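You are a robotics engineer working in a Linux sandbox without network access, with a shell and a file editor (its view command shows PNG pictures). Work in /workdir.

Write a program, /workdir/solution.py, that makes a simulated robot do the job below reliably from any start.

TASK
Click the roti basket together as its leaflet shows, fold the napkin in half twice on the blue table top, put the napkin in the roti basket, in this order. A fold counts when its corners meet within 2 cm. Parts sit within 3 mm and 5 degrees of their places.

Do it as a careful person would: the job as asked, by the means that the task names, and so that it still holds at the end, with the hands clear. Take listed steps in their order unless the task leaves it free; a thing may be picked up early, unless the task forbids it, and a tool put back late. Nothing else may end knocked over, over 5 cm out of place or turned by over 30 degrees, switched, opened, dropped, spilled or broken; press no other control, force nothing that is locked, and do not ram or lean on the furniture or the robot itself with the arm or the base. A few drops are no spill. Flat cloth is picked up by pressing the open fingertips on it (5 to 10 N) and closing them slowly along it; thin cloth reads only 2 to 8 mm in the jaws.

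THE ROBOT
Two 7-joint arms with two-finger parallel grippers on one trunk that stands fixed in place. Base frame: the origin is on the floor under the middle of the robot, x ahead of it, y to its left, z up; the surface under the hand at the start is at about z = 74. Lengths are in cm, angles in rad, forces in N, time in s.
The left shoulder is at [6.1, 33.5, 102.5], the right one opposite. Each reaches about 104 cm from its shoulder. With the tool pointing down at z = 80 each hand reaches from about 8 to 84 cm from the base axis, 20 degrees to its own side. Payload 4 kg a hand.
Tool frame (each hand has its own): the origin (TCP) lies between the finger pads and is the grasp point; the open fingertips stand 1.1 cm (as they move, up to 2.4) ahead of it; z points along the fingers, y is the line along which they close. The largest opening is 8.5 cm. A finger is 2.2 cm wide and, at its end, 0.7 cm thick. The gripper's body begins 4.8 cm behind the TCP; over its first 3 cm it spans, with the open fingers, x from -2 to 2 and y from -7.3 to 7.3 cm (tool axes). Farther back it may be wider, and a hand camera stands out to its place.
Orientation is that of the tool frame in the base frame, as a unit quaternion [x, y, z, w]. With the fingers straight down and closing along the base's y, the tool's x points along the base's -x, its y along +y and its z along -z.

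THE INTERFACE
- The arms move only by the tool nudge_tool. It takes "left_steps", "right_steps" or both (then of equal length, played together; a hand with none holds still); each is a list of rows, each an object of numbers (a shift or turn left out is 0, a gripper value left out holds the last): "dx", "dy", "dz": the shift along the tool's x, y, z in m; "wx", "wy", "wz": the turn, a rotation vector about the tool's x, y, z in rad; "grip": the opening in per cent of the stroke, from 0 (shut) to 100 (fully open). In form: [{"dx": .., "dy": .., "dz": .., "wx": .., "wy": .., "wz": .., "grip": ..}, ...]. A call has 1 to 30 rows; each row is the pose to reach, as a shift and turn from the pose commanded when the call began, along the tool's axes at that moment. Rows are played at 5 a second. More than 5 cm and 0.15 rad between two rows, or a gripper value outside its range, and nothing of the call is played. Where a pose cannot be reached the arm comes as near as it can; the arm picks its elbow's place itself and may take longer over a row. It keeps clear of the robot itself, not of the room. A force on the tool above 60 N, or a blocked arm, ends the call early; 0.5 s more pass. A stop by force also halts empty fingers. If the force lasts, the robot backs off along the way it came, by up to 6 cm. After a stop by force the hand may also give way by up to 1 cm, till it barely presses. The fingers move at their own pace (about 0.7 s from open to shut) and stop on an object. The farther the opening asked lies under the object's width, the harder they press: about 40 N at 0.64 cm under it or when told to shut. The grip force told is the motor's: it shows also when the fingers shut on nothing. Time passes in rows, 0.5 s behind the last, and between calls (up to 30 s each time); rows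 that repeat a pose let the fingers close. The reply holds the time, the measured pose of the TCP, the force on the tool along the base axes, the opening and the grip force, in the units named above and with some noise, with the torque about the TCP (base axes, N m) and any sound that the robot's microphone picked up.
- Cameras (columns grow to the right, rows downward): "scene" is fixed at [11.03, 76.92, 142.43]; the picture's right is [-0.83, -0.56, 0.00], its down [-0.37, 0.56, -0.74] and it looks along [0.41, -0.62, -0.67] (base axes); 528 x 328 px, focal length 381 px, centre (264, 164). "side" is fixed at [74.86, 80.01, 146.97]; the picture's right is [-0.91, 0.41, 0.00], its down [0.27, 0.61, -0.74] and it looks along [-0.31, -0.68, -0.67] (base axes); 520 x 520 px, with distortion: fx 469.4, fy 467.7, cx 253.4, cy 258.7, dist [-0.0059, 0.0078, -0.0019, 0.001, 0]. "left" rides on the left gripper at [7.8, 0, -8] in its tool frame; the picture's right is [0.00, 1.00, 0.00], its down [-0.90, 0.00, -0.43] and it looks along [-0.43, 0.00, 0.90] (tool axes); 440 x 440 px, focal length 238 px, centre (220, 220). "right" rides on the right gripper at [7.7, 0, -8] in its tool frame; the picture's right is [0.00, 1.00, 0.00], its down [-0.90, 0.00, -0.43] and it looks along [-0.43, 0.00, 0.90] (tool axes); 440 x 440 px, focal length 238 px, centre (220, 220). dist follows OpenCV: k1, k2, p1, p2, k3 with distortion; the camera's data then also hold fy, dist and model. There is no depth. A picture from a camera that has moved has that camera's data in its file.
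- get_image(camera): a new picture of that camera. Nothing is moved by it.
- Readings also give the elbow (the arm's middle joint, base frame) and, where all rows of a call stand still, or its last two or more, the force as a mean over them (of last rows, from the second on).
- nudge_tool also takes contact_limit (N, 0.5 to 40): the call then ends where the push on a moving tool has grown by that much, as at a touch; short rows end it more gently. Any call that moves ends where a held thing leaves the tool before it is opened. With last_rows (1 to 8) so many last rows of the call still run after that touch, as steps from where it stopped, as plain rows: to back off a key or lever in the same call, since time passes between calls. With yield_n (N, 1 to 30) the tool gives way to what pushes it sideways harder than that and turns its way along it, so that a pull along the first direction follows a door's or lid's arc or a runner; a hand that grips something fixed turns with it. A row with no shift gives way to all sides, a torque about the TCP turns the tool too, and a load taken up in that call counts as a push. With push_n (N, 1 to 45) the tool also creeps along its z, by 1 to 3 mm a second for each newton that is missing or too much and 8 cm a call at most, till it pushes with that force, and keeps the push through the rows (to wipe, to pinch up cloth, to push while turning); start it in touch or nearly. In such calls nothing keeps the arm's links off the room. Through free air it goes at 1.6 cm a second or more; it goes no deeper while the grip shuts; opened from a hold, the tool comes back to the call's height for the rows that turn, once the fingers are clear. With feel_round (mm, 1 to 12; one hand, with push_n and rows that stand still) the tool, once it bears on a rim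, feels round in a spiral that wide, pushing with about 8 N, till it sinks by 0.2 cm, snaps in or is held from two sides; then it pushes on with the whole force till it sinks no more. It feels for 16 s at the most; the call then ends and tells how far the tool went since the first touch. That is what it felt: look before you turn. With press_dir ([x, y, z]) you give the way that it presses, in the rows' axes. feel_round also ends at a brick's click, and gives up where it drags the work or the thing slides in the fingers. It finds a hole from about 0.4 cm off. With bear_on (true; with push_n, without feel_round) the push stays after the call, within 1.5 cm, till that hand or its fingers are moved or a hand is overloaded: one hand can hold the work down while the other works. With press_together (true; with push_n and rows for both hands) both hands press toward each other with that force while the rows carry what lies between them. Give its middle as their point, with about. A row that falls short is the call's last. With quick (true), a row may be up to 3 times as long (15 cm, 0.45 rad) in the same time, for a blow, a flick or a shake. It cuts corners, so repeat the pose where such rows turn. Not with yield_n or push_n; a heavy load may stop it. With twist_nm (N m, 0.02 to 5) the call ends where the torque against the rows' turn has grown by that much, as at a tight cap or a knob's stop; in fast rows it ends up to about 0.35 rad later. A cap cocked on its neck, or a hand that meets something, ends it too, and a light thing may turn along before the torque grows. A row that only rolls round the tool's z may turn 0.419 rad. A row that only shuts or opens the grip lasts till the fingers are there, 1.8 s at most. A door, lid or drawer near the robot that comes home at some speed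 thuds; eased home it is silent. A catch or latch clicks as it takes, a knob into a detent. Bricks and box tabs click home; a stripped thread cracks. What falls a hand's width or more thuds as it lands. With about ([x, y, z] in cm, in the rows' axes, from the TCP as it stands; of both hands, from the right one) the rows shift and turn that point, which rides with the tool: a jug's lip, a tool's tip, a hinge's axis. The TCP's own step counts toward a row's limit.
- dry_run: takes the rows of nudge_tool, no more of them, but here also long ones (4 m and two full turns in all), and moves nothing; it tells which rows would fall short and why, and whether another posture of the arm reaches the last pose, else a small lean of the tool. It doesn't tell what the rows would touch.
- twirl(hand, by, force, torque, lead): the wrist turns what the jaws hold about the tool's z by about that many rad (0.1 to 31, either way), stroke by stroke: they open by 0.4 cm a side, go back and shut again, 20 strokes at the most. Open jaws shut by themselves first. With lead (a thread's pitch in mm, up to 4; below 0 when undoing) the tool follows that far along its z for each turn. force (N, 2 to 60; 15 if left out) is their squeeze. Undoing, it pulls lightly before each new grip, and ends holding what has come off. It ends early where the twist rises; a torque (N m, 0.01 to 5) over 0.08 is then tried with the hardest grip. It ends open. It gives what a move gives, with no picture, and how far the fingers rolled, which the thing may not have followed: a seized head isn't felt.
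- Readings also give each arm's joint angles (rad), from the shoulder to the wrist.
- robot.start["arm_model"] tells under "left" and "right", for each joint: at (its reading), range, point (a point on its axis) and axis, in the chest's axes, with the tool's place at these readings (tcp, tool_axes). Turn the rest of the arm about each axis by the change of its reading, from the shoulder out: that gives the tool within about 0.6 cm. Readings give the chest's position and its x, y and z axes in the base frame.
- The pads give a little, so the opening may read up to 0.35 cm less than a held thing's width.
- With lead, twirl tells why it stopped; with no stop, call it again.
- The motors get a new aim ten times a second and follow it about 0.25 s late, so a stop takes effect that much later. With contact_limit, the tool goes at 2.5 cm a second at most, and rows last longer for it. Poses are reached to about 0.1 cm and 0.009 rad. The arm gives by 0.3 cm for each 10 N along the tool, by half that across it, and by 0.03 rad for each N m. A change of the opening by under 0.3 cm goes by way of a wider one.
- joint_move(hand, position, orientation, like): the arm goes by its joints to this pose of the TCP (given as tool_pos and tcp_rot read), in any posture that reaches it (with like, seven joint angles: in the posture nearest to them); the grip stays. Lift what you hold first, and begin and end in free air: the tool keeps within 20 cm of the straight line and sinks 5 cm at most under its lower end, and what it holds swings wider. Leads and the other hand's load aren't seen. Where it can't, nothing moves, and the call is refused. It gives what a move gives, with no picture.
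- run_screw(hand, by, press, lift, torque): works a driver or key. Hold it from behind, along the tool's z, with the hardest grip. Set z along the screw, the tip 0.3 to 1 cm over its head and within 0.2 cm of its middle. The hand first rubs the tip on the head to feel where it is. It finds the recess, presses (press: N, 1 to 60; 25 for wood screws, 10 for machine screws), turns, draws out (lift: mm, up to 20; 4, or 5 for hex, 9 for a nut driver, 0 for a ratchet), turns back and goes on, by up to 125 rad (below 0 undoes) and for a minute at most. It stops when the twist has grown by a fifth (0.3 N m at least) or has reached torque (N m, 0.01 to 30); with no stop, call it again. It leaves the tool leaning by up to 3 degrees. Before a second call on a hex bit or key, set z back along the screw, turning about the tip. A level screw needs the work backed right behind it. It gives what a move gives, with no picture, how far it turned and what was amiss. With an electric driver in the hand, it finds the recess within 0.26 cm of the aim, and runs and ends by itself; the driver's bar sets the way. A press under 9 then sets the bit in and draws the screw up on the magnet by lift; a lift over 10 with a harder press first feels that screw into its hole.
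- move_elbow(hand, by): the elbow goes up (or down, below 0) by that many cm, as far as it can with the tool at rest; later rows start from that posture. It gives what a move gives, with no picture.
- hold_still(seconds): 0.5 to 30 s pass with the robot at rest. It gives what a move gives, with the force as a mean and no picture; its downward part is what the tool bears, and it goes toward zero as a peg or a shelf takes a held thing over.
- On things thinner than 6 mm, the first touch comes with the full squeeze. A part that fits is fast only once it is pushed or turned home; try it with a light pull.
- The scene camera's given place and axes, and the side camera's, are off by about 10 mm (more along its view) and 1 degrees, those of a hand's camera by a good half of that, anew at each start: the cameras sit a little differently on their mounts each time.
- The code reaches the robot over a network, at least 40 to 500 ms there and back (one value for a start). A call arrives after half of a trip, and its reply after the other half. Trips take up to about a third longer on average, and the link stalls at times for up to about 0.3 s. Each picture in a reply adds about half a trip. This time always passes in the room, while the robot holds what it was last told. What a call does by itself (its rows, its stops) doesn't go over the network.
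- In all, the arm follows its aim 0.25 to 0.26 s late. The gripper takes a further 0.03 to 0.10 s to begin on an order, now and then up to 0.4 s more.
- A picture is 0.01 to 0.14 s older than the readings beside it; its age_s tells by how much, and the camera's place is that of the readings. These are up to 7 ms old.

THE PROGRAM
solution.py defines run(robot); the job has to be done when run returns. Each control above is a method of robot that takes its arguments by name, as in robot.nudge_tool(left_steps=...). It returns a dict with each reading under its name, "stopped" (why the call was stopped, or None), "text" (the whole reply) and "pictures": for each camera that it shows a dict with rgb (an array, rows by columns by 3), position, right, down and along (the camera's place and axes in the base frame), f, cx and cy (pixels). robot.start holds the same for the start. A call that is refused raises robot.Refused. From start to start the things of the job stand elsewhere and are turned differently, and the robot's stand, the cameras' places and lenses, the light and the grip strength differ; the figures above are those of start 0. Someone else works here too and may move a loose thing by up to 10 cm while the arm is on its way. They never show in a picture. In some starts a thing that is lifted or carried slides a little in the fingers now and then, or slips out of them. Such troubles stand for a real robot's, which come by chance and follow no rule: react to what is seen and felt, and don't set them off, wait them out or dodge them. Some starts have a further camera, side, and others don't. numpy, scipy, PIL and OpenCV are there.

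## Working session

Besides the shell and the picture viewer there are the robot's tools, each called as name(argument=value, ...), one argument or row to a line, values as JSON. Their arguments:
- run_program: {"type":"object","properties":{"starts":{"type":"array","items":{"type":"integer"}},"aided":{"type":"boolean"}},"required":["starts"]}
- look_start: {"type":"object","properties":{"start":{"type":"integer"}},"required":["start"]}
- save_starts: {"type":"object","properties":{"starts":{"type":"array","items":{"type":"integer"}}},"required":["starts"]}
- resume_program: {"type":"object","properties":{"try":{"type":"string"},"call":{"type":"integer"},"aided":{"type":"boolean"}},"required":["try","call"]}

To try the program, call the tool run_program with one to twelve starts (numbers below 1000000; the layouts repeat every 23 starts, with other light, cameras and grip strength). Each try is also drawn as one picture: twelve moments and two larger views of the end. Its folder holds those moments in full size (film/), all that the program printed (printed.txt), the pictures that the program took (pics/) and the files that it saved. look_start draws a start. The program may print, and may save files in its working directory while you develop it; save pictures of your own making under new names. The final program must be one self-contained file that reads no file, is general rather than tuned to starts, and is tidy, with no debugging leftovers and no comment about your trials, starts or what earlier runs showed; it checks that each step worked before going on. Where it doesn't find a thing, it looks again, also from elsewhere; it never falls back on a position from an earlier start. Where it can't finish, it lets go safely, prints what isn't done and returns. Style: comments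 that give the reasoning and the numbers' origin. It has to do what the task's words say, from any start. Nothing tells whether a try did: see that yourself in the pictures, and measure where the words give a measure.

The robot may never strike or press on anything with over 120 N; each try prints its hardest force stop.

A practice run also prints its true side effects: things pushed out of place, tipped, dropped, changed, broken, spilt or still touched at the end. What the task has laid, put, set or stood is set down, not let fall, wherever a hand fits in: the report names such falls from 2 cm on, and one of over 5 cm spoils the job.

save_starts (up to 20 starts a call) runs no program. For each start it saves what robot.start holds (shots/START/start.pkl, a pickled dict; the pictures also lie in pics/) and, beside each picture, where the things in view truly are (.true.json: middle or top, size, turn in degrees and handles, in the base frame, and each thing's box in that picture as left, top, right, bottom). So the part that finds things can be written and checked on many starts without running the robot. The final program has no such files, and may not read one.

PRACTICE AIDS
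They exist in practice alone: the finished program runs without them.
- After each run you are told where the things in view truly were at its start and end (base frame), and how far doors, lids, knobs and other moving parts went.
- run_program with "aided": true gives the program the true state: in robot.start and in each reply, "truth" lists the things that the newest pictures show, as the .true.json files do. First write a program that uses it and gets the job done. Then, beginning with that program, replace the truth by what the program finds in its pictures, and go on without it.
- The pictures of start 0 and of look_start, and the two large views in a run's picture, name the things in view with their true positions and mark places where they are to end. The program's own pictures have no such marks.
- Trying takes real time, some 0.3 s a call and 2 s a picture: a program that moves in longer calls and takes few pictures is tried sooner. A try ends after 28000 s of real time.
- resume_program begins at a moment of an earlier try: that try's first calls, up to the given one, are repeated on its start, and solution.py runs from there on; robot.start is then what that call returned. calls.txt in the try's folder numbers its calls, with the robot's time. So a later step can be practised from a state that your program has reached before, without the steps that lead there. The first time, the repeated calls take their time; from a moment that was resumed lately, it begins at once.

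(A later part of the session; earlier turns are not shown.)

```bash
cd /workdir; cat p2_vision.py
```

```text
# ------------------------------------------------------------------ pictures

def small_pose(numbers):
    """A shift in cm and a rotation vector in degrees."""
    axes = Rotation.from_rotvec(np.radians(numbers[3:])).as_matrix()
    return Pose(numbers[:3], axes)


def ramp(value, low, high):
    return np.clip((value - low) / (high - low), 0, 1)


def read(image, pixels):
    """The image's values at a table of pixels; 0 outside of it."""
    table = np.clip(pixels, -9, 9999).astype(np.float32).reshape(-1, *pixels.shape[-2:])
    if not table.size:
        return np.zeros(pixels.shape[:-1])
    values = cv2.remap(image, table[..., 0], table[..., 1], cv2.INTER_LINEAR)
    return values.reshape(pixels.shape[:-1] + image.shape[2:])


def lattice(middle, half, cell):
    """Points of a level square about `middle`; rows run along x."""
    steps = np.arange(-round(half / cell), round(half / cell) + 1) * cell
    return middle + np.stack(np.broadcast_arrays(steps[:, None], steps, 0.0), -1)


def peak_offset(before, peak, after):
    return 0.5 * (before - after) / np.minimum(before - 2 * peak + after, -1e-9)


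def largest_patch(mask):
    _, labels, stats, _ = cv2.connectedComponentsWithStats(mask.astype(np.uint8))
    if len(stats) < 2:
        return mask
    return labels == 1 + stats[1:, cv2.CC_STAT_AREA].argmax()


def colours(rgb):
    """Maps from 0 to 1 of the colours of the job's things. Ratios of channels
    do not change with the light's strength. Once the table top is balanced to
    a fixed blue, (R-G)/(R+G) is 0.53 on the basket and 0.2 at most elsewhere;
    (B-R)/(B+R) is 0.24 on the table, -0.11 on cream parts, -0.33 on wood."""
    rgb = cv2.GaussianBlur(rgb, (0, 0), 0.6) + 2
    table = rgb[(rgb[..., 2] > 1.3 * rgb[..., 0]) & (rgb[..., 1] > 50)]
    if len(table) > 0.03 * rgb[..., 0].size:
        rgb *= [0.755, 1, 1.235] / np.median(table / table[:, 1:2], axis=0)
    r, g, b = cv2.split(rgb)
    blue = ramp((b - r) / (b + r), 0.03, 0.15) * ramp(g, 25, 40)
    red = ramp((r - g) / (r + g), 0.27, 0.43)
    tan = ramp((r - b) / (r + b), 0.18, 0.28) * (1 - red)
    pale = ramp(1 - blue - red - tan, 0, 1) * ramp(g, 60, 95)
    # Warm light turns a cream part nearly tan, and its shaded side is dim.
    cream = (1 - blue - red) * (1 - 0.7 * ramp((r - b) / (r + b), 0.24, 0.32)) * ramp(g, 30, 50)
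    relief = np.tanh(8 * (g / cv2.GaussianBlur(g, (0, 0), 6) - 1))
    return dict(blue=blue, red=red, tan=tan, cream=cream, pale=pale, relief=relief)


def fingers(opening):
    """Corners of the palm, the pads and the linkages in the tool's frame."""
    gap, tip = opening / 2, tip_ahead(opening)
    # Back from the tip, inner side, outer side, half width; from pictures.
    pad = [(0, gap, gap + 0.7, 1.1), (3.7, gap, gap + 1.1, 1.2)]
    linkage = [(3.7, gap + 0.3, gap + 1.2, 1.3), (4.9, gap + 0.4, gap + 3.2, 1.5),
               (8.6, 0.9, 6.6, 1.6)]
    palm = block((-2, 2), (-3, 3), (-7, -5.3))
    return [palm] + [np.array([(x, sign * y, tip - back) for back, *sides, half in body
                               for x in (-half, half) for y in sides])
                     for sign in (1, -1) for body in (pad, linkage)]


class View:
    """A hand camera's picture. `mount` sets the camera's told place right."""

    def __init__(self, picture, mount, tool, opening):
        self.rgb = picture["rgb"].astype(np.float32)
        self.focal = picture["f"]
        # The told centre counts from the picture's corner, OpenCV from the
        # middle of the first pixel.
        self.centre = np.array([picture["cx"], picture["cy"]]) - 0.5
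        axes = np.column_stack([picture[k] for k in ("right", "down", "along")])
        self.told = Pose(picture["position"], Rotation.from_matrix(axes).as_matrix())
        self.camera = self.told @ mount
        self.tool = tool
        self.clear = np.ones(self.rgb.shape[:2], np.float32)
        self.hide(fingers(opening), tool)
        self.colour = {name: seen * self.clear
                       for name, seen in colours(self.rgb).items()}

    def project(self, points):
        local = self.camera.local(points)
        depth = np.maximum(local[..., 2:], 1e-3)
        return local[..., :2] / depth * self.focal + self.centre

    def cast(self, pixels, z):
        """Where the rays through the pixels meet the level z."""
        slope = (pixels - self.centre) / self.focal
        rays = np.insert(slope, 2, 1.0, axis=-1) @ self.camera.R.T
        return self.camera.p + rays * ((z - self.camera.p[2]) / rays[..., 2:])

    def sample(self, image, points):
        return read(image, self.project(points))

    def hull(self, points):
        """The corners, in order, of a convex body's picture: their numbers and
        pixels. A body that reaches behind the camera has none."""
        if self.camera.local(points)[:, 2].min() < 1:
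            return np.zeros(0, int), np.zeros((0, 2))
        pixels = self.project(points)
        order = cv2.convexHull(pixels.astype(np.float32), returnPoints=False)[:, 0]
        return order, pixels[order]

    def hide(self, bodies, pose):
        """Marks the picture of a thing as no use for what lies behind it."""
        for body in bodies:
            corners = self.hull(pose.point(body))[1].round().astype(np.int32)
            if len(corners):
                cv2.fillConvexPoly(self.clear, corners, 0)
                cv2.polylines(self.clear, [corners], True, 0, 3)


# -------------------------------------------------------------------- shapes

class Shape:
    """How a thing looks, in its own frame; sizes are measured in pictures.

    rest: height of the origin when the thing stands on the table.
    size: half its length, half its width, and its top over the origin.
    sure: the least score and support (see search and fit) of a true sight.
    marks: (colour, weight, points on one level), to find it by.
    bodies: corners of its convex pieces, to measure it by. They have `colour`.
    backdrop: further pieces, whose own edges are no use.
    yaws: the turns that it may have."""

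    def __init__(self, name, rest, size, sure, marks, bodies=(), colour=None,
                 backdrop=(), yaws=range(0, 180, 3)):
        self.name, self.rest, self.sure, self.marks = name, rest, sure, marks
        self.yaws = yaws
        self.half, self.top = size[:2], size[2]
        self.bodies, self.colour, self.backdrop = bodies, colour, backdrop
        self.box = block((-size[0], size[0]), (-size[1], size[1]), (-rest, self.top))


def spread(xs, ys, z=0.0):
    return np.array([(x, y, z) for x in xs for y in ys], float)


def frame(half_x, half_y, z, step=0.7):
    """Points round a rectangle."""
    points = []
    for way in (0, 90, 180, 270):
        depth, half = (half_y, half_x) if way % 180 else (half_x, half_y)
        count = round(2 * half / step)
        for along in half * ((2 * np.arange(count) + 1) / count - 1):
            points.append(depth * heading(way) + along * heading(way + 90) + z * UP)
    return np.array(points)


def block(xs, ys, zs, bevel=0.0):
    """Corners of a box between these bounds, its edges bevelled."""
    corners = np.array(list(itertools.product(xs, ys, zs)), float)
    inward = bevel * np.sign(corners.mean(0) - corners)
    return np.vstack([corners + inward * way for way in 1 - np.eye(3)]) if bevel else corners


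def ring(middle, radius, axes=np.eye(3)):
    return Pose(middle, axes).point([radius * heading(a) for a in range(0, 360, 15)])


def post(x, y, radius, zs):
    return np.vstack([ring([x, y, z], radius) for z in zs])


def basket_shape():
    """Origin under the floor's middle, x to a wall with sockets."""
    sockets = spread((-10.9, 10.9), (-3.2, 3.2), 4.5)
    rings = np.vstack([sockets + 0.5 * heading(a) for a in range(0, 360, 60)])
    marks = [("red", 1.3, spread((-10.1, 10.1), np.arange(-10, 10.1, 0.5), 4.5)),
             ("red", 0.3, rings), ("red", -0.3, rings[:, [1, 0, 2]]),
             ("red", -0.6, frame(10.9, 10.9, 4.5)), ("red", -0.6, frame(10.9, 10.9, 0))]
    bodies = [post(x, y, 0.8, (2.8, 4.5)) for x, y, _ in sockets]
    bodies += [post(x, y, 0.3, (0, 4.48)) for x, y, _ in spread((-10.1, 10.1), (-10.1, 10.1))]
    # The walls come in pieces, as some of them may be behind the camera.
    pieces = [(flat(0, 0, way, 0), (y - 2.2, y + 2.2))
              for way in range(0, 360, 90) for y in range(-8, 9, 4)]
    bodies += [side.point(block((10, 10.31), ys, (0, 4.5), 0.09)) for side, ys in pieces]
    floor = [side.point(block((9.3, 10.2), ys, (0, 0.1))) for side, ys in pieces]
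    return Shape("basket", 0.0, (11.7, 10.4, 4.5), (0.55, 0.4), marks, bodies, "red", floor)


def grid_shape():
    """Origin on the plate's top, x along it. It has 15 by 7 holes, a fin on
    top, and a rail under each outer row of holes."""
    along, across = np.arange(-7, 8) * 1.262, np.arange(-3, 4) * 1.274
    holes = spread(along, across[1:-1])
    holes = holes[(abs(holes[:, 0]) > 3) | (holes[:, 1] != 0)]
    crossings = spread(along[1:] - 0.63, across[1:] - 0.64)
    marks = [("relief", 0.35, crossings), ("relief", -0.35, holes),
             ("pale", 0.3, frame(9.5, 4.5, 0)), ("pale", -0.3, frame(10.4, 5.4, 0))]
    xs, ys = (np.r_[-end, np.add.outer(middles, (-0.33, 0.33)).ravel(), end]
              for end, middles in ((9.77, along), (4.78, across)))
    bodies = [block(bar, ys[[0, -1]], (0, 0)) for bar in xs.reshape(-1, 2)]
    bodies += [block(xs[[0, -1]], bar, (0, 0)) for bar in ys.reshape(-1, 2)]
    bodies.append(block((-2.2, 2.2), (-0.2, 0.2), (0, 0.9)))
    rails = [block((-9.5, 9.5), (y - 0.3, y + 0.3), (-0.8, 0)) for y in (-3.85, 3.85)]
    return Shape("grid", 0.8, (9.8, 4.8, 0.9), (0.6, 0.2), marks, bodies, "pale", rails)


def trim_shape():
    """Origin on the top, x along it. It is a channel, open below."""
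    along, across = np.arange(-8.2, 8.3, 0.2), (-0.3, 0, 0.3)
    top, beside = spread(along, across, -0.3), spread(along, (-1.5, 1.5), -0.3)
    marks = [("pale", 0.6, top), ("tan", -0.5, top), ("blue", 0.4, beside),
             ("red", 0.4, beside), ("pale", -0.3, beside),
             ("pale", -0.2, spread((-9.2, -8.9, 8.9, 9.2), across, -0.3))]
    bodies = [block((-8.5, 8.5), (-0.6, 0.6), (-0.6, 0.02), 0.08)]
    bodies += [block((-8.5, 8.5), (0.2 * lip, 0.59 * lip), (-1.3, -0.3)) for lip in (-1, 1)]
    return Shape("trim", 1.3, (8.5, 0.6, 0), (0.75, 0.7), marks, bodies, "cream")


def handle_shape():
    """Origin on the bar's axis, x along it; it rests in its holder. Each leg
    ends in a collar and a peg."""
    centre = np.array([1.8, 0, -1.42])
    bend = [turn([0, 1, 0], a) for a in range(90, 181, 15)]
    rings = [ring([0, 0, 0], 0.51, bend[0]), ring([3.22, 0, -3.4], 0.51)]
    rings[1:1] = [ring(centre - 1.42 * axes[:, 0], 0.51, axes) for axes in bend]
    half = [np.vstack(pair) for pair in zip(rings, rings[1:])]
    half += [post(3.22, 0, 0.7, (-3.34, -3.57)),
             np.vstack([post(3.22, 0, 0.42, (-3.5, -4.68)), ring([3.22, 0, -4.97], 0.1)])]
    bodies = half + [body * [-1, 1, 1] for body in half]
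    return Shape("handle", 5.25, (3.9, 0.7, 0.5), (0, 0.4), [], bodies, "cream")


def holder_shape():
    """The wooden block that the handles stand in; origin on its top, x along
    their bars."""
    marks = [("tan", 0.75, spread(np.arange(-3.8, 3.9, 0.4), (-5.6, -1.5, 0, 1.5, 5.6))),
             ("blue", 0.35, frame(5.2, 6.9, 0)), ("tan", -0.75, frame(5.2, 6.9, 0)),
             ("blue", -0.35, frame(3.9, 5.6, 0))]
    return Shape("holder", 0.8, (4.3, 6.0, 0), (0.7, 0), marks)


def napkin_shape():
    inside = spread(*[np.arange(-13.5, 14, 0.75)] * 2)
    marks = [("tan", 0.7, inside), ("pale", 0.3, inside), ("blue", -0.6, frame(14, 14, 0)),
             ("blue", 0.6, frame(16, 16, 0)), ("tan", -0.6, frame(16, 16, 0))]
    return Shape("napkin", 0.1, (15.2, 15.2, 0), (0.5, 0), marks)


def leaflet_shape():
    """The board that faces the robot and leans back by 36 degrees; origin in
    the middle of its foot, x along the foot, and the board toward -y. In front
    of it is the table or the napkin."""
    along = np.arange(-20.5, 21, 0.5)
    foot, front = spread(along, [-0.5], 0.7), spread(along, (0.7, 1.4, 2.1))
    marks = [("pale", 0.5, foot), ("tan", -0.7, foot),
             ("blue", 0.4, front), ("tan", 0.7, front), ("pale", -0.1, front)]
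    for z in (1, 4):
        board = spread(along, [-0.73 * z], z)
        marks += [("blue", -0.3, board), ("tan", -0.3, board),
                  ("pale", -0.15, spread((-22.5, -21.7, 21.7, 22.5), [-0.73 * z], z))]
    return Shape("leaflet", 0.0, (21, 0, 26.5), (0.5, 0), marks, yaws=range(63, 120, 3))


BASKET, GRID, TRIM, HANDLE = basket_shape(), grid_shape(), trim_shape(), handle_shape()
HOLDER, NAPKIN, LEAFLET = holder_shape(), napkin_shape(), leaflet_shape()


# ------------------------------------------------------------------- finding

def search(view, shape, middle, half, count=1):
    """The poses on the table within `half` of `middle` where the shape's marks
    fit best, each with its score, which is about 1 for a clear sight."""
    cell = 0.2 if max(shape.half) < 11 else 0.3
    size = int(max(np.hypot(*points.T[:2]).max() for *_, points in shape.marks) / cell) + 2
    half = round(half / cell) * cell
    maps = [view.sample(view.colour[colour], lattice(
        at_height(middle, TABLE + shape.rest + points[0, 2]), half + size * cell, cell))
        for colour, _, points in shape.marks]
    best, yaws = -9.0, 0.0
    for yaw in shape.yaws:
        score = 0
        for seen, (_, weight, points) in zip(maps, shape.marks):
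            cells = np.round((points @ turn(UP, yaw).T)[:, :2] / cell).astype(int)
            kernel = np.zeros((2 * size + 1,) * 2, np.float32)
            np.add.at(kernel, tuple(cells.T + size), weight / len(points))
            score = score + cv2.matchTemplate(seen, kernel, cv2.TM_CCORR)
        best, yaws = np.maximum(score, best), np.where(score > best, yaw, yaws)
    places, found = lattice(middle, half, cell), []
    for _ in range(count):
        at = np.unravel_index(best.argmax(), best.shape)
        pose = flat(*places[at][:2], yaws[at], TABLE + shape.rest)
        found.append((best[at], pose))
        taken = np.multiply(shape.half, (1.6, 1)) + 1.5
        best[(abs(pose.local(places)[..., :2]) < taken).all(-1)] = -9
    return found


def silhouette(view, shape, pose):
    """Points on the thing's outline, one in three pixels: in its own frame, in
    the picture, and the picture's direction out of the thing at each."""
    solid, sides = np.zeros_like(view.clear), [np.zeros((0, 10))]
    for number, body in enumerate([*shape.bodies, *shape.backdrop]):
        order, corners = view.hull(pose.point(body))
        if len(order):
            cv2.fillConvexPoly(solid, np.round(16 * corners).astype(np.int32), 1, shift=4)
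        if number < len(shape.bodies):
            start = np.hstack([body[order], corners])
            sides.append(np.hstack([start, np.roll(start, -1, 0) - start]))
    sides = np.vstack(sides)
    lengths = np.linalg.norm(sides[:, 8:], axis=1)
    ends = np.cumsum(lengths)
    way = np.arange(1.5, lengths.sum(), 3)
    side = np.searchsorted(ends, way)
    points = sides[side, :3] + sides[side, 5:8] * (1 - (ends[side] - way) / lengths[side])[:, None]
    pixels = view.project(pose.point(points))
    out = sides[side, :7:-1] * [1, -1] / lengths[side, None]
    keep = (read(solid, pixels + 2 * out) < 0.3) & (read(view.clear, pixels) > 0.99)
    view.ids = (side[keep], (1 - (ends[side] - way) / lengths[side])[keep], sides)  #DEV
    return points[keep], pixels[keep], out[keep]


def find_edges(view, colour, pixels, out, reach):
    """How far out from each pixel the colour ends, and how clearly. The colour
    tells which step in the picture is the edge; the step's steepest place,
    which blur does not shift, tells where it is."""
    offsets = np.arange(-reach - 2.5, reach + 2.6, 0.5)
    lines = pixels[:, None] + offsets[:, None] * out[:, None]
    rgb, own = read(view.rgb, lines), read(view.colour[colour], lines)
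    slope = np.linalg.norm(rgb[:, 2:] - rgb[:, :-2], axis=-1)
    before, here, after = slope[:, 3:-5], slope[:, 4:-4], slope[:, 5:-3]
    clearly = (own[:, :-10] - own[:, 10:]) * read(view.clear, lines)[:, 10:]
    clearly *= ramp(here, 4, 16) * (here >= before) * (here >= after)
    offsets = offsets[5:-5]
    column = (clearly * np.sqrt(here) * (1 - 0.4 * (offsets / reach) ** 2)).argmax(1)
    at = np.arange(len(pixels)), column
    fine = np.clip(peak_offset(before[at], here[at], after[at]), -1, 1)
    return offsets[column] + 0.5 * fine, ramp(clearly[at], 0.2, 0.7)


def fit(view, shape, pose, freedom, axes=None, reaches=(8, 4, 2)):
    """Moves the pose till the shape's outline lies on the picture's edges.
    `freedom` is how far it may be off along and about `axes`, or its own.
    Returns it with its support: the share of the outline that met an edge."""
    pivot = Pose(pose.p, pose.R if axes is None else axes)
    inner = pivot.inverse() @ pose

    def moved(numbers):
        return pivot @ small_pose(numbers[:6] * freedom) @ inner

    def gaps(numbers):
        # Blur and light swell or shrink the whole outline by about 0.25 pixels.
        return np.sum(view.project(moved(numbers).point(points)) * out, 1) + 0.25 * numbers[6] - goal

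    def misses(numbers):
        # Stray edges count little. All edges together weigh as much as 40
        # good to 0.3 pixels, since neighbours share their errors.
        soft = np.arcsinh(gaps(numbers) / (0.2 * reach)) * 0.2 * reach
        return np.r_[soft / 0.3 * np.sqrt(40 * weight / (weight.sum() + 20)), numbers]

    numbers = np.zeros(7)
    for reach in reaches:
        points, pixels, out = silhouette(view, shape, moved(numbers))
        if len(points) < 10:
            return pose, 0.0
        offset, weight = find_edges(view, shape.colour, pixels, out, reach)
        goal = np.sum(pixels * out, 1) + offset
        numbers = least_squares(misses, numbers, max_nfev=12).x
    # The few points on a thin thing's ends count as much as its long sides.
    met = weight * (abs(gaps(numbers)) < 1.2)
    quarter = np.round(np.arctan2(*out.T) / (np.pi / 2)) % 4
    view.last = (pixels, out, offset, weight, gaps(numbers), points)  #DEV
    return moved(numbers), np.mean([met[quarter == q].mean() for q in set(quarter)])


def table_bounds(views):
    """The blue top's near edge (x) and right end (y)."""
    points = lattice(np.array([65, 0, TABLE]), 90, 0.5)
    blue = np.max([view.sample(view.colour["blue"], points) for view in views], 0)
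    top = points[largest_patch(blue > 0.7)]
    if len(top) < 2000:
        raise Trouble("the blue table top is not in sight")
    return np.percentile(top[:, :2], 0.2, axis=0)


# --------------------------------------------------------------- calibration

def match_checks(views, pairs, middle, slack):
    """Pixels that show the same spot of the napkin in two views, as rows of
    (view, view, pixel, pixel); sought within `slack` mm of each other."""
    cell, half = 0.1, 14
    points = lattice(middle, 15, cell)
    maps, usable = [], []
    for view in views:
        checks = np.log(view.sample(view.rgb, points)[..., 2] + 10)
        maps.append(cv2.GaussianBlur(checks, (0, 0), 1) - cv2.GaussianBlur(checks, (0, 0), 6))
        cloth = view.sample(view.colour["tan"] + view.colour["pale"], points) > 0.5
        usable.append(cv2.erode(cloth.astype(np.uint8), np.ones((2 * half + 13,) * 2),
                                borderValue=0))
    rim = half + slack
    spots = np.arange(rim, len(points) - rim, 20)
    rows = []
    for (i, j), a, b in itertools.product(pairs, spots, spots):
        if not (usable[i][a, b] and usable[j][a, b]):
            continue
        likeness = cv2.matchTemplate(
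            maps[j][a - rim:a + rim + 1, b - rim:b + rim + 1],
            maps[i][a - half:a + half + 1, b - half:b + half + 1], cv2.TM_CCOEFF_NORMED)
        u, w = np.unravel_index(likeness.argmax(), likeness.shape)
        if likeness[u, w] > 0.8 and 0 < min(u, w) and max(u, w) < 2 * slack:
            shift = np.array([u - slack + peak_offset(*likeness[u - 1:u + 2, w]),
                              w - slack + peak_offset(*likeness[u, w - 1:w + 2]), 0])
            rows.append((i, j, *views[i].project(points[a, b]),
                         *views[j].project(points[a, b] + cell * shift)))
    return np.array(rows).reshape(-1, 6)


def fit_mount(views, middle):
    """The camera's error on its mount, as the one that makes all views of the
    flat, checked napkin agree; None if they don't. The checks repeat every
    3 cm, so views from like sides come first, and several depths are tried."""
    def misses(numbers):
        ends = np.zeros((2, len(rows), 3))
        for k, view in enumerate(views):
            view.camera = view.told @ small_pose(numbers)
            for end in (0, 1):
                own = rows[:, end] == k
                ends[end, own] = view.cast(rows[own, 2 + 2 * end:4 + 2 * end], middle[2])
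        return np.r_[(ends[0] - ends[1])[:, :2].ravel(), 0.03 * numbers]

    pairs = list(itertools.combinations(range(len(views)), 2))
    alike = [(i, j) for i, j in pairs if views[i].told.R[:, 0] @ views[j].told.R[:, 0] > 0.3]
    for depth in (0, -1.2, 1.2):
        numbers, rows = np.array([0, 0, depth, 0, 0, 0.0]), np.zeros((0, 6))
        for some, slack in ((alike, 14), (pairs, 12), (pairs, 6), (pairs, 3)):
            misses(numbers)
            rows = match_checks(views, some, middle, slack)
            numbers = least_squares(misses, numbers, loss="cauchy",
                                    f_scale=0.3 if slack > 10 else 0.03).x
        if np.sum(abs(misses(numbers)) < 0.04) > max(1.3 * len(rows), 700):
            return small_pose(numbers)
    return None
```

```bash
cd /workdir; cat p4_basket.py
```

```text
# ------------------------------------------------------------------ assembly

# How a part is handled; lengths are measured in pictures and by touch.
# seats: its places in the basket's frame.
# tips: where the fingertips hold it, over its origin.
# width: what the opening then reads; gape: the opening on the way to it.
# entry: how far over its seat it first can touch the basket.
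# carry: the height at which it passes over all that is on the table by then.
# pitches, rolls: leans of the tool along and across it that still hold it well.
Part = namedtuple("Part", "shape seats tips width gape entry carry pitches rolls")

# In the leaflet's order. A grid is held by its fin and only laid in; trims
# and handles snap in.
GRIDS = Part(GRID, [flat(x, 0, 90, 1.2) for x in (-5.05, 5.05)],
             0.2, 0.4, 2.4, 4.1, 81.8, (0, -12, 12), (0,))
TRIMS = Part(TRIM, [flat(0, y, 0, 5.0) for y in (-10.13, 10.13)],
             -1.05, 1.2, 2.4, 1.0, 82.0, (0, -10, 10, 20, 30), (0, -10, 10, -20, 20))
HANDLES = Part(HANDLE, [flat(x, 0, 90, 8.1) for x in (-10.9, 10.9)],
               -1.1, 1.0, 2.8, 1.4, 88.5, (0, -15, 15, -25, 25, -35, 35),
               (0, -15, 15, -25, 25, -35, 35))

# take, hold: the tool in the part's frame as it comes to it and as it holds it.
# goal: the part's pose in the base frame; seat: None for a stop on the table.
Plan = namedtuple("Plan", "cost hand take hold goal seat")
AWKWARD = 2.0   # a plan that costs more is near the end of reach, or near a thing


def grasps(part):
    """The ways to hold a part, as (cost, take, hold)."""
    for side, pitch, roll in itertools.product((0, 180), part.pitches, part.rolls):
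        # A camera that hangs low looks along the part and misses a slide.
        cost = (abs(pitch) + abs(roll)) / 40 + max(0, -pitch - 15) / 25
        rolled = turn([1, 0, 0], roll)
        if part is HANDLES:
            hold = Pose([0, 0, 0], rolled @ down(side, pitch)).backed(TIP + part.tips)
            yield cost, hold, hold
            continue
        # A leaning finger's corner is lower than the middle of its tip.
        hold = tips_at((part.tips + 1.1 * abs(np.sin(np.radians(pitch)))) * UP, down(side, pitch))
        # Rolled fingers tip a trim over its lower edge as they close.
        foot = flat(0, 0, 0, -part.shape.rest)
        take = foot @ Pose([0, 0, 0], rolled) @ foot.inverse() @ hold
        yield cost, take if roll else hold, hold


class Assembly:
    """Puts the basket together."""

    def __init__(self, scene):
        self.scene, self.arms = scene, scene.arms

    # Planning

    def effort(self, hand, poses, points=None, skip=()):
        """The cost of having the hand at these poses; `points` on the tool
        have to be clear of the things at the first."""
        strain = max(self.arms.strain(hand, pose) for pose in poses)
        across = poses[0].p[1] * (1 if hand == "right" else -1)
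        cost = strain ** 2 + 20 * max(0, strain - 0.85) + max(0, across - 15) / 50
        if points is not None and cost < 6 * AWKWARD:
            cost += 5 * max(0, 0.7 - self.scene.clearance(poses[0].point(points), skip))
        return cost

    def swing(self, hand, hold, start, goal, step=3.5):
        """Tool poses that carry a thing level from start to goal. Of the two
        ways round it takes the one that is easier on the wrist."""
        short, ways = wrap(goal.yaw - start.yaw), []
        for angle in (short, short - np.copysign(360, short)):
            count = int(max(distance(start, goal) / step, abs(angle) / (2 * step))) + 1
            poses = [Pose(start.p + f * (goal.p - start.p), turn(UP, f * angle) @ start.R) @ hold
                     for f in np.arange(1, count + 1) / count]
            ways.append((self.effort(hand, poses) + abs(angle) / 600, poses))
        return min(ways, key=lambda way: way[0])

    def lift(self, part, pose):
        """The shifts that take a part up from the table. A grid that may have
        the napkin's edge on it is drawn out from under it first."""
        napkin, out = self.scene.loose[NAPKIN][0], np.zeros(3)
        on_table = pose.p[2] < TABLE + GRID.rest + 0.1
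        if part.shape is GRID and on_table and overlap(GRID, pose, NAPKIN, napkin, 0.3):
            out[1] = np.copysign(4, pose.p[1] - napkin.p[1])
        return [2 * UP, 2 * UP + out, (part.carry - pose.p[2]) * UP + out]

    def takes(self, part, pose, rolled=True):
        """Plans that end with the part in the hand."""
        body, lifted, plans = gripper(part.gape), self.lift(part, pose)[-1], []
        for hand, (cost, take, hold) in itertools.product(HANDS, grasps(part)):
            if rolled or take is hold:
                tool = pose @ take
                cost += self.effort(hand, [tool, tool.shifted(lifted)], body, (pose, HOLDER))
                plans.append(Plan(cost, hand, take, hold, None, None))
        return sorted(plans, key=lambda plan: plan.cost)

    def extend(self, part, pose, plans, seat):
        """The best of the plans, led on to a seat."""
        basket, body, options = self.scene.basket, gripper(part.gape), []
        for plan, flip in itertools.product(plans, (0, 180)):
            goal = basket @ seat @ flat(0, 0, flip, 0)
            tool = goal @ plan.hold
            poses = [tool, tool.backed(4.5), tool.shifted((part.carry - goal.p[2]) * UP),
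                     tool.shifted(self.aside(part, goal, plan.hold))]
            cost = self.effort(plan.hand, poses, body[body[:, 2] < -4], (pose,))
            options.append(plan._replace(cost=plan.cost + cost, goal=goal, seat=seat))
        options.sort(key=lambda plan: plan.cost)
        return min((plan._replace(cost=plan.cost + self.swing(
            plan.hand, plan.hold, pose, plan.goal, 12)[0] / 2) for plan in options[:8]),
            key=lambda plan: plan.cost)

    def stopover(self, part, pose, seats):
        """A plan to a free spot from which the part can be put in directly."""
        scene, shape = self.scene, part.shape
        upright = [hold for cost, _, hold in grasps(part) if cost == 0]
        first = [plan for plan in self.takes(part, pose) if plan.cost < 6 * AWKWARD][:4]
        spots = []
        for x, y, yaw in itertools.product(range(4, 45, 2), range(-54, 40, 2), range(0, 180, 30)):
            spot = flat(scene.near_edge + x, y, yaw, TABLE + shape.rest)
            corners = spot.point(shape.box)
            if corners[:, 0].min() < scene.near_edge + 2.5 or distance(spot, pose) > 45:
                continue
            # A trim is taken too low to be set on the cloth; a grid is not.
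            cloth = overlap(shape, spot, NAPKIN, scene.loose[NAPKIN][0], 1)
            if cloth and part is TRIMS or any(
                    overlap(shape, spot, other, at, 3 if part is TRIMS else 1)
                    for other, at in scene.things() if other is not NAPKIN and at is not pose):
                continue
            reach = min(self.effort("right", [spot @ hold]) for hold in upright)
            spots.append((reach + (cloth > 0) + cloth / 200 + distance(spot, pose) / 60,
                          spot.shifted(0.15 * (cloth > 0) * UP)))
        plans = []
        for cost, spot in sorted(spots, key=lambda s: s[0])[:15]:
            second = self.takes(part, spot, rolled=False)
            cost += min(self.extend(part, spot, second, seat).cost for seat in seats)
            for plan, flip in itertools.product(first, (0, 180)):
                goal = spot @ flat(0, 0, flip, 0)
                more = self.effort(plan.hand, [goal @ plan.hold], gripper(part.gape), (pose,))
                more += self.swing(plan.hand, plan.hold, pose, goal, 12)[0] / 2
                plans.append(plan._replace(cost=plan.cost + cost + more, goal=goal))
        return min(plans, key=lambda plan: plan.cost, default=None)

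    def choose(self, part, seats):
        """The next part and its plan. The one nearest to the basket goes first,
        as it is most in the way, to a seat that leaves the other a good one."""
        poses = sorted(self.scene.loose[part.shape], key=lambda p: distance(p, self.scene.basket))
        table = []
        for pose in poses:
            takes = self.takes(part, pose, rolled=False)
            table.append([self.extend(part, pose, takes, seat) for seat in seats])
        order = min(itertools.permutations(range(len(seats))), key=lambda order: sum(
            min(row[k].cost, np.inf if part is HANDLES else 4 * AWKWARD)
            for row, k in zip(table, order)))
        plan = table[0][order[0]]
        if plan.cost > AWKWARD and part is not HANDLES:
            stop = self.stopover(part, poses[0], seats)
            if stop and stop.cost + 0.5 < plan.cost:
                plan = stop
        return poses[0], plan

    # Handling

    def approach(self, hand, shape, pose, take, gape):
        """Brings the open fingers round a thing, looking twice on the way.
        Returns its pose, or None if it has been moved and needs a new plan."""
        arms, scene = self.arms, self.scene
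        scene.clear_way_for(hand)
        arms.travel(hand, (pose @ take).backed(8), STROKE)
        for find, leeway, backs in ((scene.locate, 3, (4, 2.2)), (scene.refine, 0.6, (1.8,))):
            seen = find(scene.hide_seated(scene.look(hand)), shape, pose)
            if distance(seen, pose) > leeway or abs(wrap(seen.yaw - pose.yaw)) > 5 * leeway:
                return None
            pose = seen
            if not arms.move(hand, *((pose @ take).backed(back) for back in backs),
                             step=1, grip=gape, contact_limit=6):
                break
        else:
            arms.move(hand, pose @ take, step=0.3, contact_limit=3)
        if np.linalg.norm(arms.pose(hand).p - (pose @ take).p) > 0.6:
            raise Mishap(f"the fingers were stopped short of a {shape.name}")
        return pose

    def close_on(self, hand, shape, width):
        self.arms.grip([hand], 0)
        if abs(self.arms.opening(hand) - width) > 0.22:
            raise Mishap(f"the fingers missed a {shape.name}")

    def pick(self, part, pose, plan):
        """Closes the fingers on the part. Returns its pose in the camera's frame."""
        arms, scene, hand = self.arms, self.scene, plan.hand
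        if plan.take is not plan.hold:
            # The lower of two rolled fingers meets the table first, and it
            # rises as they close.
            arms.grip([hand], part.width + 0.5)
            arms.move(hand, pose @ plan.take, step=0.2, contact_limit=2)
        if arms.reply["stopped"]:
            arms.go(hand, arms.pose(hand).shifted(0.1 * UP))
        self.close_on(hand, part.shape, part.width)
        scene.loose[part.shape].pop(0)
        view = scene.look(hand)
        seen = view.tool @ plan.hold.inverse()
        if plan.take is plan.hold:
            tilt = 2.0 if part is HANDLES else 0.1   # it has play in its holder
            seen = fit(view, part.shape, pose, [0.3, 0.3, 0.03, tilt, 0.1, 3])[0]
        return view.camera.inverse() @ seen

    def lowered(self, part, hold, tools):
        """The same way, but only 2.5 cm over the table where nothing stands near,
        so that a part that slips does not fall far. The basket gets a wide berth,
        as it may have been moved."""
        scene, shape = self.scene, part.shape
        underside = spread(*(np.linspace(-half, half, 2 + int(half)) for half in shape.half), -shape.rest)
        points = np.vstack([gripper(part.width), hold.inverse().point(underside)])
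        drop = (part.carry - shape.rest - TABLE - 2.5) * UP
        free = [scene.clearance(tool.shifted(-drop).point(points)) > 1.2 and np.linalg.norm(
            (tool.point(points) - scene.basket.p)[:, :2], axis=1).min() > 19 for tool in tools]
        return [tool.shifted(-drop * (0.5 * all(free[max(0, k - 1):k + 2]) + 0.5 * all(free[max(0, k - 2):k + 3])))
                for k, tool in enumerate(tools)]

    def carry(self, part, plan, start, goal):
        """Lifts the held part and takes it over the things to above the goal."""
        arms, hand = self.arms, plan.hand
        *first, last = self.lift(part, start)
        tool = arms.pose(hand)
        arms.go(hand, *map(tool.shifted, first), step=0.5)
        # It turns only where it has room in front of the leaflet.
        x, y, z = start.p + last
        start = flat(min(x, self.scene.near_edge + 33), y, start.yaw, z)
        way = self.swing(hand, plan.hold, start, Pose(at_height(goal.p, z), goal.R))[1]
        way = self.lowered(part, plan.hold, [tool.shifted(last), start @ plan.hold, *way])
        if not arms.move(hand, *way):
            if arms.reply["stopped"]:
                arms.fail(hand)
            arms.travel(hand, way[-1])

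    def set_down(self, part, plan):
        """From above the plan's goal on the table."""
        arms, hand, tool = self.arms, plan.hand, plan.goal @ plan.hold
        arms.go(hand, tool.shifted(1.8 * UP), step=2)
        arms.move(hand, tool.shifted(0.05 * UP), step=0.2, contact_limit=2)
        self.scene.loose[part.shape].append(plan.goal)
        self.let_go(hand, part.gape)

    def let_go(self, hand, gape):
        self.arms.grip([hand], gape)
        self.arms.go(hand, self.arms.pose(hand).backed(4.5), step=1.5)

    def aside(self, part, goal, hold):
        """From a seat to where the camera sees the held part against the plain
        table, 3 cm outside the wall. A grid's holes show against anything; it
        comes down nearer to the middle, where only its ends are near a wall."""
        rise = (part.entry + 0.7) * UP
        out = unit(at_height(goal.p - self.scene.basket.p, 0))
        if part is GRIDS:
            return rise - 0.5 * out
        if part is TRIMS:
            # This brings the next wall into view, which tells the place along the trim.
            rise += 3 * heading((goal @ hold).yaw)
        camera = (goal @ hold).point(CAMERA) + rise
        sights = goal.p + rise - camera - np.outer((0, part.shape.rest), UP)
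        behind = camera + sights * (TABLE - camera[2]) / sights[:, 2:]
        return rise + out * np.clip(3 - min((behind - goal.p) @ out), 0, 8)

    def measure_held(self, view, part, guesses, margin):
        """The part's pose in the camera's frame. It may have slid along the pads,
        but that is believed only if the support is then better by `margin`."""
        axes, fits = view.tool.R, []
        roll = 2.0 if part is HANDLES else 0.3   # a round bar rolls in the pads
        for held in guesses:
            pose, support = fit(view, part.shape, view.camera @ held,
                                [0.05, 0.03, 0.05, roll, 0.5, 0.3], axes, (4, 2))
            fits.append((support + margin, pose))
        for x, z in np.multiply(CROSS + [(-2, 0), (2, 0)], (0.7, 0.6)):
            start = (view.camera @ guesses[-1]).shifted(axes @ [x, 0, z])
            fits.append(fit(view, part.shape, start, [0.5, 0.03, 0.5, 2 * roll, 5, 0.5], axes)[::-1])
        return view.camera.inverse() @ max(fits, key=lambda f: f[0])[1]

    def aim(self, view, part, held, seat, find):
        """The tool's pose that seats the held part. Part and basket are taken
        in the same picture, so errors of the arm and the camera drop out."""
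        scene, pose = self.scene, view.camera @ held
        scene.hide_seated(view).hide(part.shape.bodies, pose)
        goal = aligned(find(view, BASKET, scene.basket) @ seat, pose)
        return goal @ pose.inverse() @ view.tool

    def find_basket(self, part, plan, held, tool):
        """Looks for a basket that has been moved, past the part in the hand.
        From far up a grid would hide all of it."""
        for up, side in ((1.5, 0), (5, 0), (5, 7), (5, -7), (14, 12), (14, -12)):
            goal = tool.shifted(up * UP + side * heading(tool.yaw + 90))
            if self.effort(plan.hand, [goal], gripper(part.width)) > AWKWARD and side:
                continue
            self.arms.move(plan.hand, Pose(at_height(self.arms.pose(plan.hand).p, goal.p[2]), goal.R), goal)
            if self.arms.reply["stopped"]:
                self.arms.fail(plan.hand)
            try:
                return self.aim(self.scene.look(plan.hand), part, held, plan.seat, self.scene.locate)
            except Mishap:
                pass
        raise Trouble("the basket is not to be seen")

    def insert(self, part, plan, held):
        """From above the seat; measures anew after each try that is blocked."""
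        arms, scene, hand = self.arms, self.scene, plan.hand
        guesses = [held]
        for attempt in range(8):
            goal = aligned(scene.basket @ plan.seat, plan.goal)
            aside = self.aside(part, goal, plan.hold)
            arms.go(hand, (goal @ plan.hold).shifted(aside), step=2)
            view = scene.look(hand)
            held = self.measure_held(view, part, guesses, 0.04 if attempt % 2 else 0.15)
            guesses = [guesses[0], held]
            try:
                tool = self.aim(view, part, held, plan.seat, scene.refine)
                over = aside if part is GRIDS else (part.entry + 0.6) * UP
                arms.go(hand, tool.shifted(over), step=2)
                # A trim or handle now hides the wall that it is to go on.
                find = scene.refine if part is GRIDS else scene.confirm
                tool = self.aim(scene.look(hand), part, held, plan.seat, find)
            except Mishap:
                if arms.reply["stopped"]:
                    raise
                self.find_basket(part, plan, held, view.tool)
                continue
            out = unit(at_height(goal.p - scene.basket.p, 0))
            if self.seat(hand, part, tool, over, out, attempt):
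                scene.seated.append((part.shape, plan.seat))
                return self.let_go(hand, part.gape)
            back = at_height(over, 0.3)
            arms.go(hand, arms.pose(hand).shifted(back), tool.shifted(over), step=0.4)
        raise Trouble(f"a {part.shape.name} does not go into its place")

    def seat(self, hand, part, tool, over, out, attempt):
        """Lowers the part by touch. Returns whether it is home."""
        arms, snaps = self.arms, self.arms.snaps

        def short():
            if "left the tool" in (arms.reply["stopped"] or ""):
                arms.fail(hand)
            return arms.pose(hand).p[2] - tool.p[2]

        def lower(*shifts, limit=3):
            arms.move(hand, *map(tool.shifted, shifts), step=0.17, contact_limit=limit)
            return short()

        if part is GRIDS:
            # Between the wall and the rib in the middle it has only 0.3 cm of
            # play, so it is laid against the wall first; the basket may slide.
            if lower(over - 0.2 * UP, at_height(over, 1.0)) > 1.3:
                return False
            arms.go(hand, tool.shifted(0.8 * UP + 0.45 * out), step=0.25)
            return lower(0.7 * UP + 0.28 * out, -0.1 * UP + 0.28 * out) < 0.2
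        if lower(over - 0.2 * UP, -0.1 * UP) > 0.4 and arms.snaps == snaps:
            # It stands on an edge. A plain push would twist it out of the pads.
            arms.nudge(**{hand + "_steps": [{}] * 4}, push_n=10, feel_round=min(3 + attempt, 5),
                       press_dir=(-UP @ tool.R).tolist())
        if short() < 0.4 and arms.snaps == snaps:
            # It snaps at under 10 N, for which the arm gives 0.3 cm.
            lower(arms.pose(hand).p - tool.p - 0.6 * UP, limit=14)
        if arms.snaps == snaps:
            arms.nudge(**{hand + "_steps": [{}]})   # a late snap is told with the next call
        return arms.snaps > snaps

    def install(self, part):
        """Brings both parts of a kind to their seats."""
        scene = self.scene
        for _ in range(12):
            taken = [seat for _, seat in scene.seated]
            seats = [seat for seat in part.seats if seat not in taken]
            if not seats:
                return
            pose, plan = self.choose(part, seats)
            if plan.cost > 2.5 * AWKWARD and overlap(part.shape, pose, BASKET, scene.basket, 4):
                self.move_basket(self.spot_with_room())
                continue
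            if plan.cost > 6 * AWKWARD:
                raise Trouble(f"a {part.shape.name} is out of reach")
            try:
                pose = self.approach(plan.hand, part.shape, pose, plan.take, part.gape)
                if pose is None:
                    continue
                held = self.pick(part, pose, plan)
                if plan.seat:
                    aside = self.aside(part, plan.goal, plan.hold)
                    self.carry(part, plan, pose, plan.goal.shifted(aside))
                    self.insert(part, plan, held)
                else:
                    self.carry(part, plan, pose, plan.goal)
                    self.set_down(part, plan)
            except Mishap as mishap:
                print(f"{mishap}; looking again")
                self.let_go(plan.hand, part.gape)
                scene.survey({BASKET: 1, part.shape: len(seats)})
        raise Trouble(f"the {part.shape.name}s could not be put in")

    def spot_with_room(self):
        """A place near the basket's that leaves room for fingers all round it."""
        scene = self.scene

        def crowding(spot):
            x, y, _ = spot.point(BASKET.box).min(0)
            cost = 50 * (max(0, scene.near_edge + 1 - x) + max(0, scene.right_end + 4 - y))
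            for shape, pose in scene.things():
                if pose in scene.loose[shape] and shape is not BASKET:
                    cost += 20 * overlap(shape, pose, BASKET, spot, 1)
                    cost += overlap(shape, pose, BASKET, spot, 5) * (shape is not NAPKIN)
            return cost + distance(spot, scene.basket)

        return min((scene.basket.shifted(cm * heading(way))
                    for cm in (4, 7) for way in range(0, 360, 30)), key=crowding)

    def move_basket(self, goal):
        """The right hand takes the basket by the middle of a wall with sockets,
        0.5 cm over the grids, and carries it just clear of the table."""
        arms, scene, hand = self.arms, self.scene, "right"
        for _ in range(5):
            options = []
            for wall, side, lean, flip in itertools.product(
                    (-10.1, 10.1), (90, -90), (0, 12, -12), (0, 180)):
                hold = tips_at([wall, 0, 1.7 + abs(lean) / 50], down(side, lean))
                end = goal @ flat(0, 0, flip, 0)
                cost = self.effort(hand, [scene.basket @ hold], gripper(3.2), (BASKET, GRID, TRIM))
                cost += self.swing(hand, hold, scene.basket, end, 12)[0] + abs(lean) / 20
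                options.append((cost + (flip > 0) * 9 * (goal.R == scene.basket.R).all(), hold, end))
            _, hold, end = min(options, key=lambda option: option[0])
            try:
                start = self.approach(hand, BASKET, scene.basket, hold, 3.2)
                if start is None:
                    continue
                self.close_on(hand, BASKET, 0.3)
                # It turns 3 cm farther from the napkin, which its corners would sweep.
                berth = 3 * (abs(wrap(end.yaw - start.yaw)) > 15)
                wide = end.shifted([0, -berth, 1.4])
                away = start.shifted([0, min(0, wide.p[1] - start.p[1]) * (berth > 0), 1.4])
                arms.go(hand, start.shifted(1.4 * UP) @ hold, step=0.4)
                arms.go(hand, away @ hold, *self.swing(hand, hold, away, wide, 2)[1],
                        end.shifted(1.4 * UP) @ hold, step=2)
                arms.move(hand, end @ hold, step=0.3, contact_limit=6)
                scene.loose[BASKET] = [end]
                self.let_go(hand, 3.2)
                arms.go(hand, (end @ hold).backed(9), grip=STROKE)
                if distance(scene.locate(scene.hide_seated(scene.look(hand)), BASKET, end), end) < 2:
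                    return
            except Mishap as mishap:
                print(f"{mishap}; looking again")
                self.let_go(hand, 3.2)
                scene.survey({BASKET: 1})
        raise Trouble("the basket could not be moved")
```

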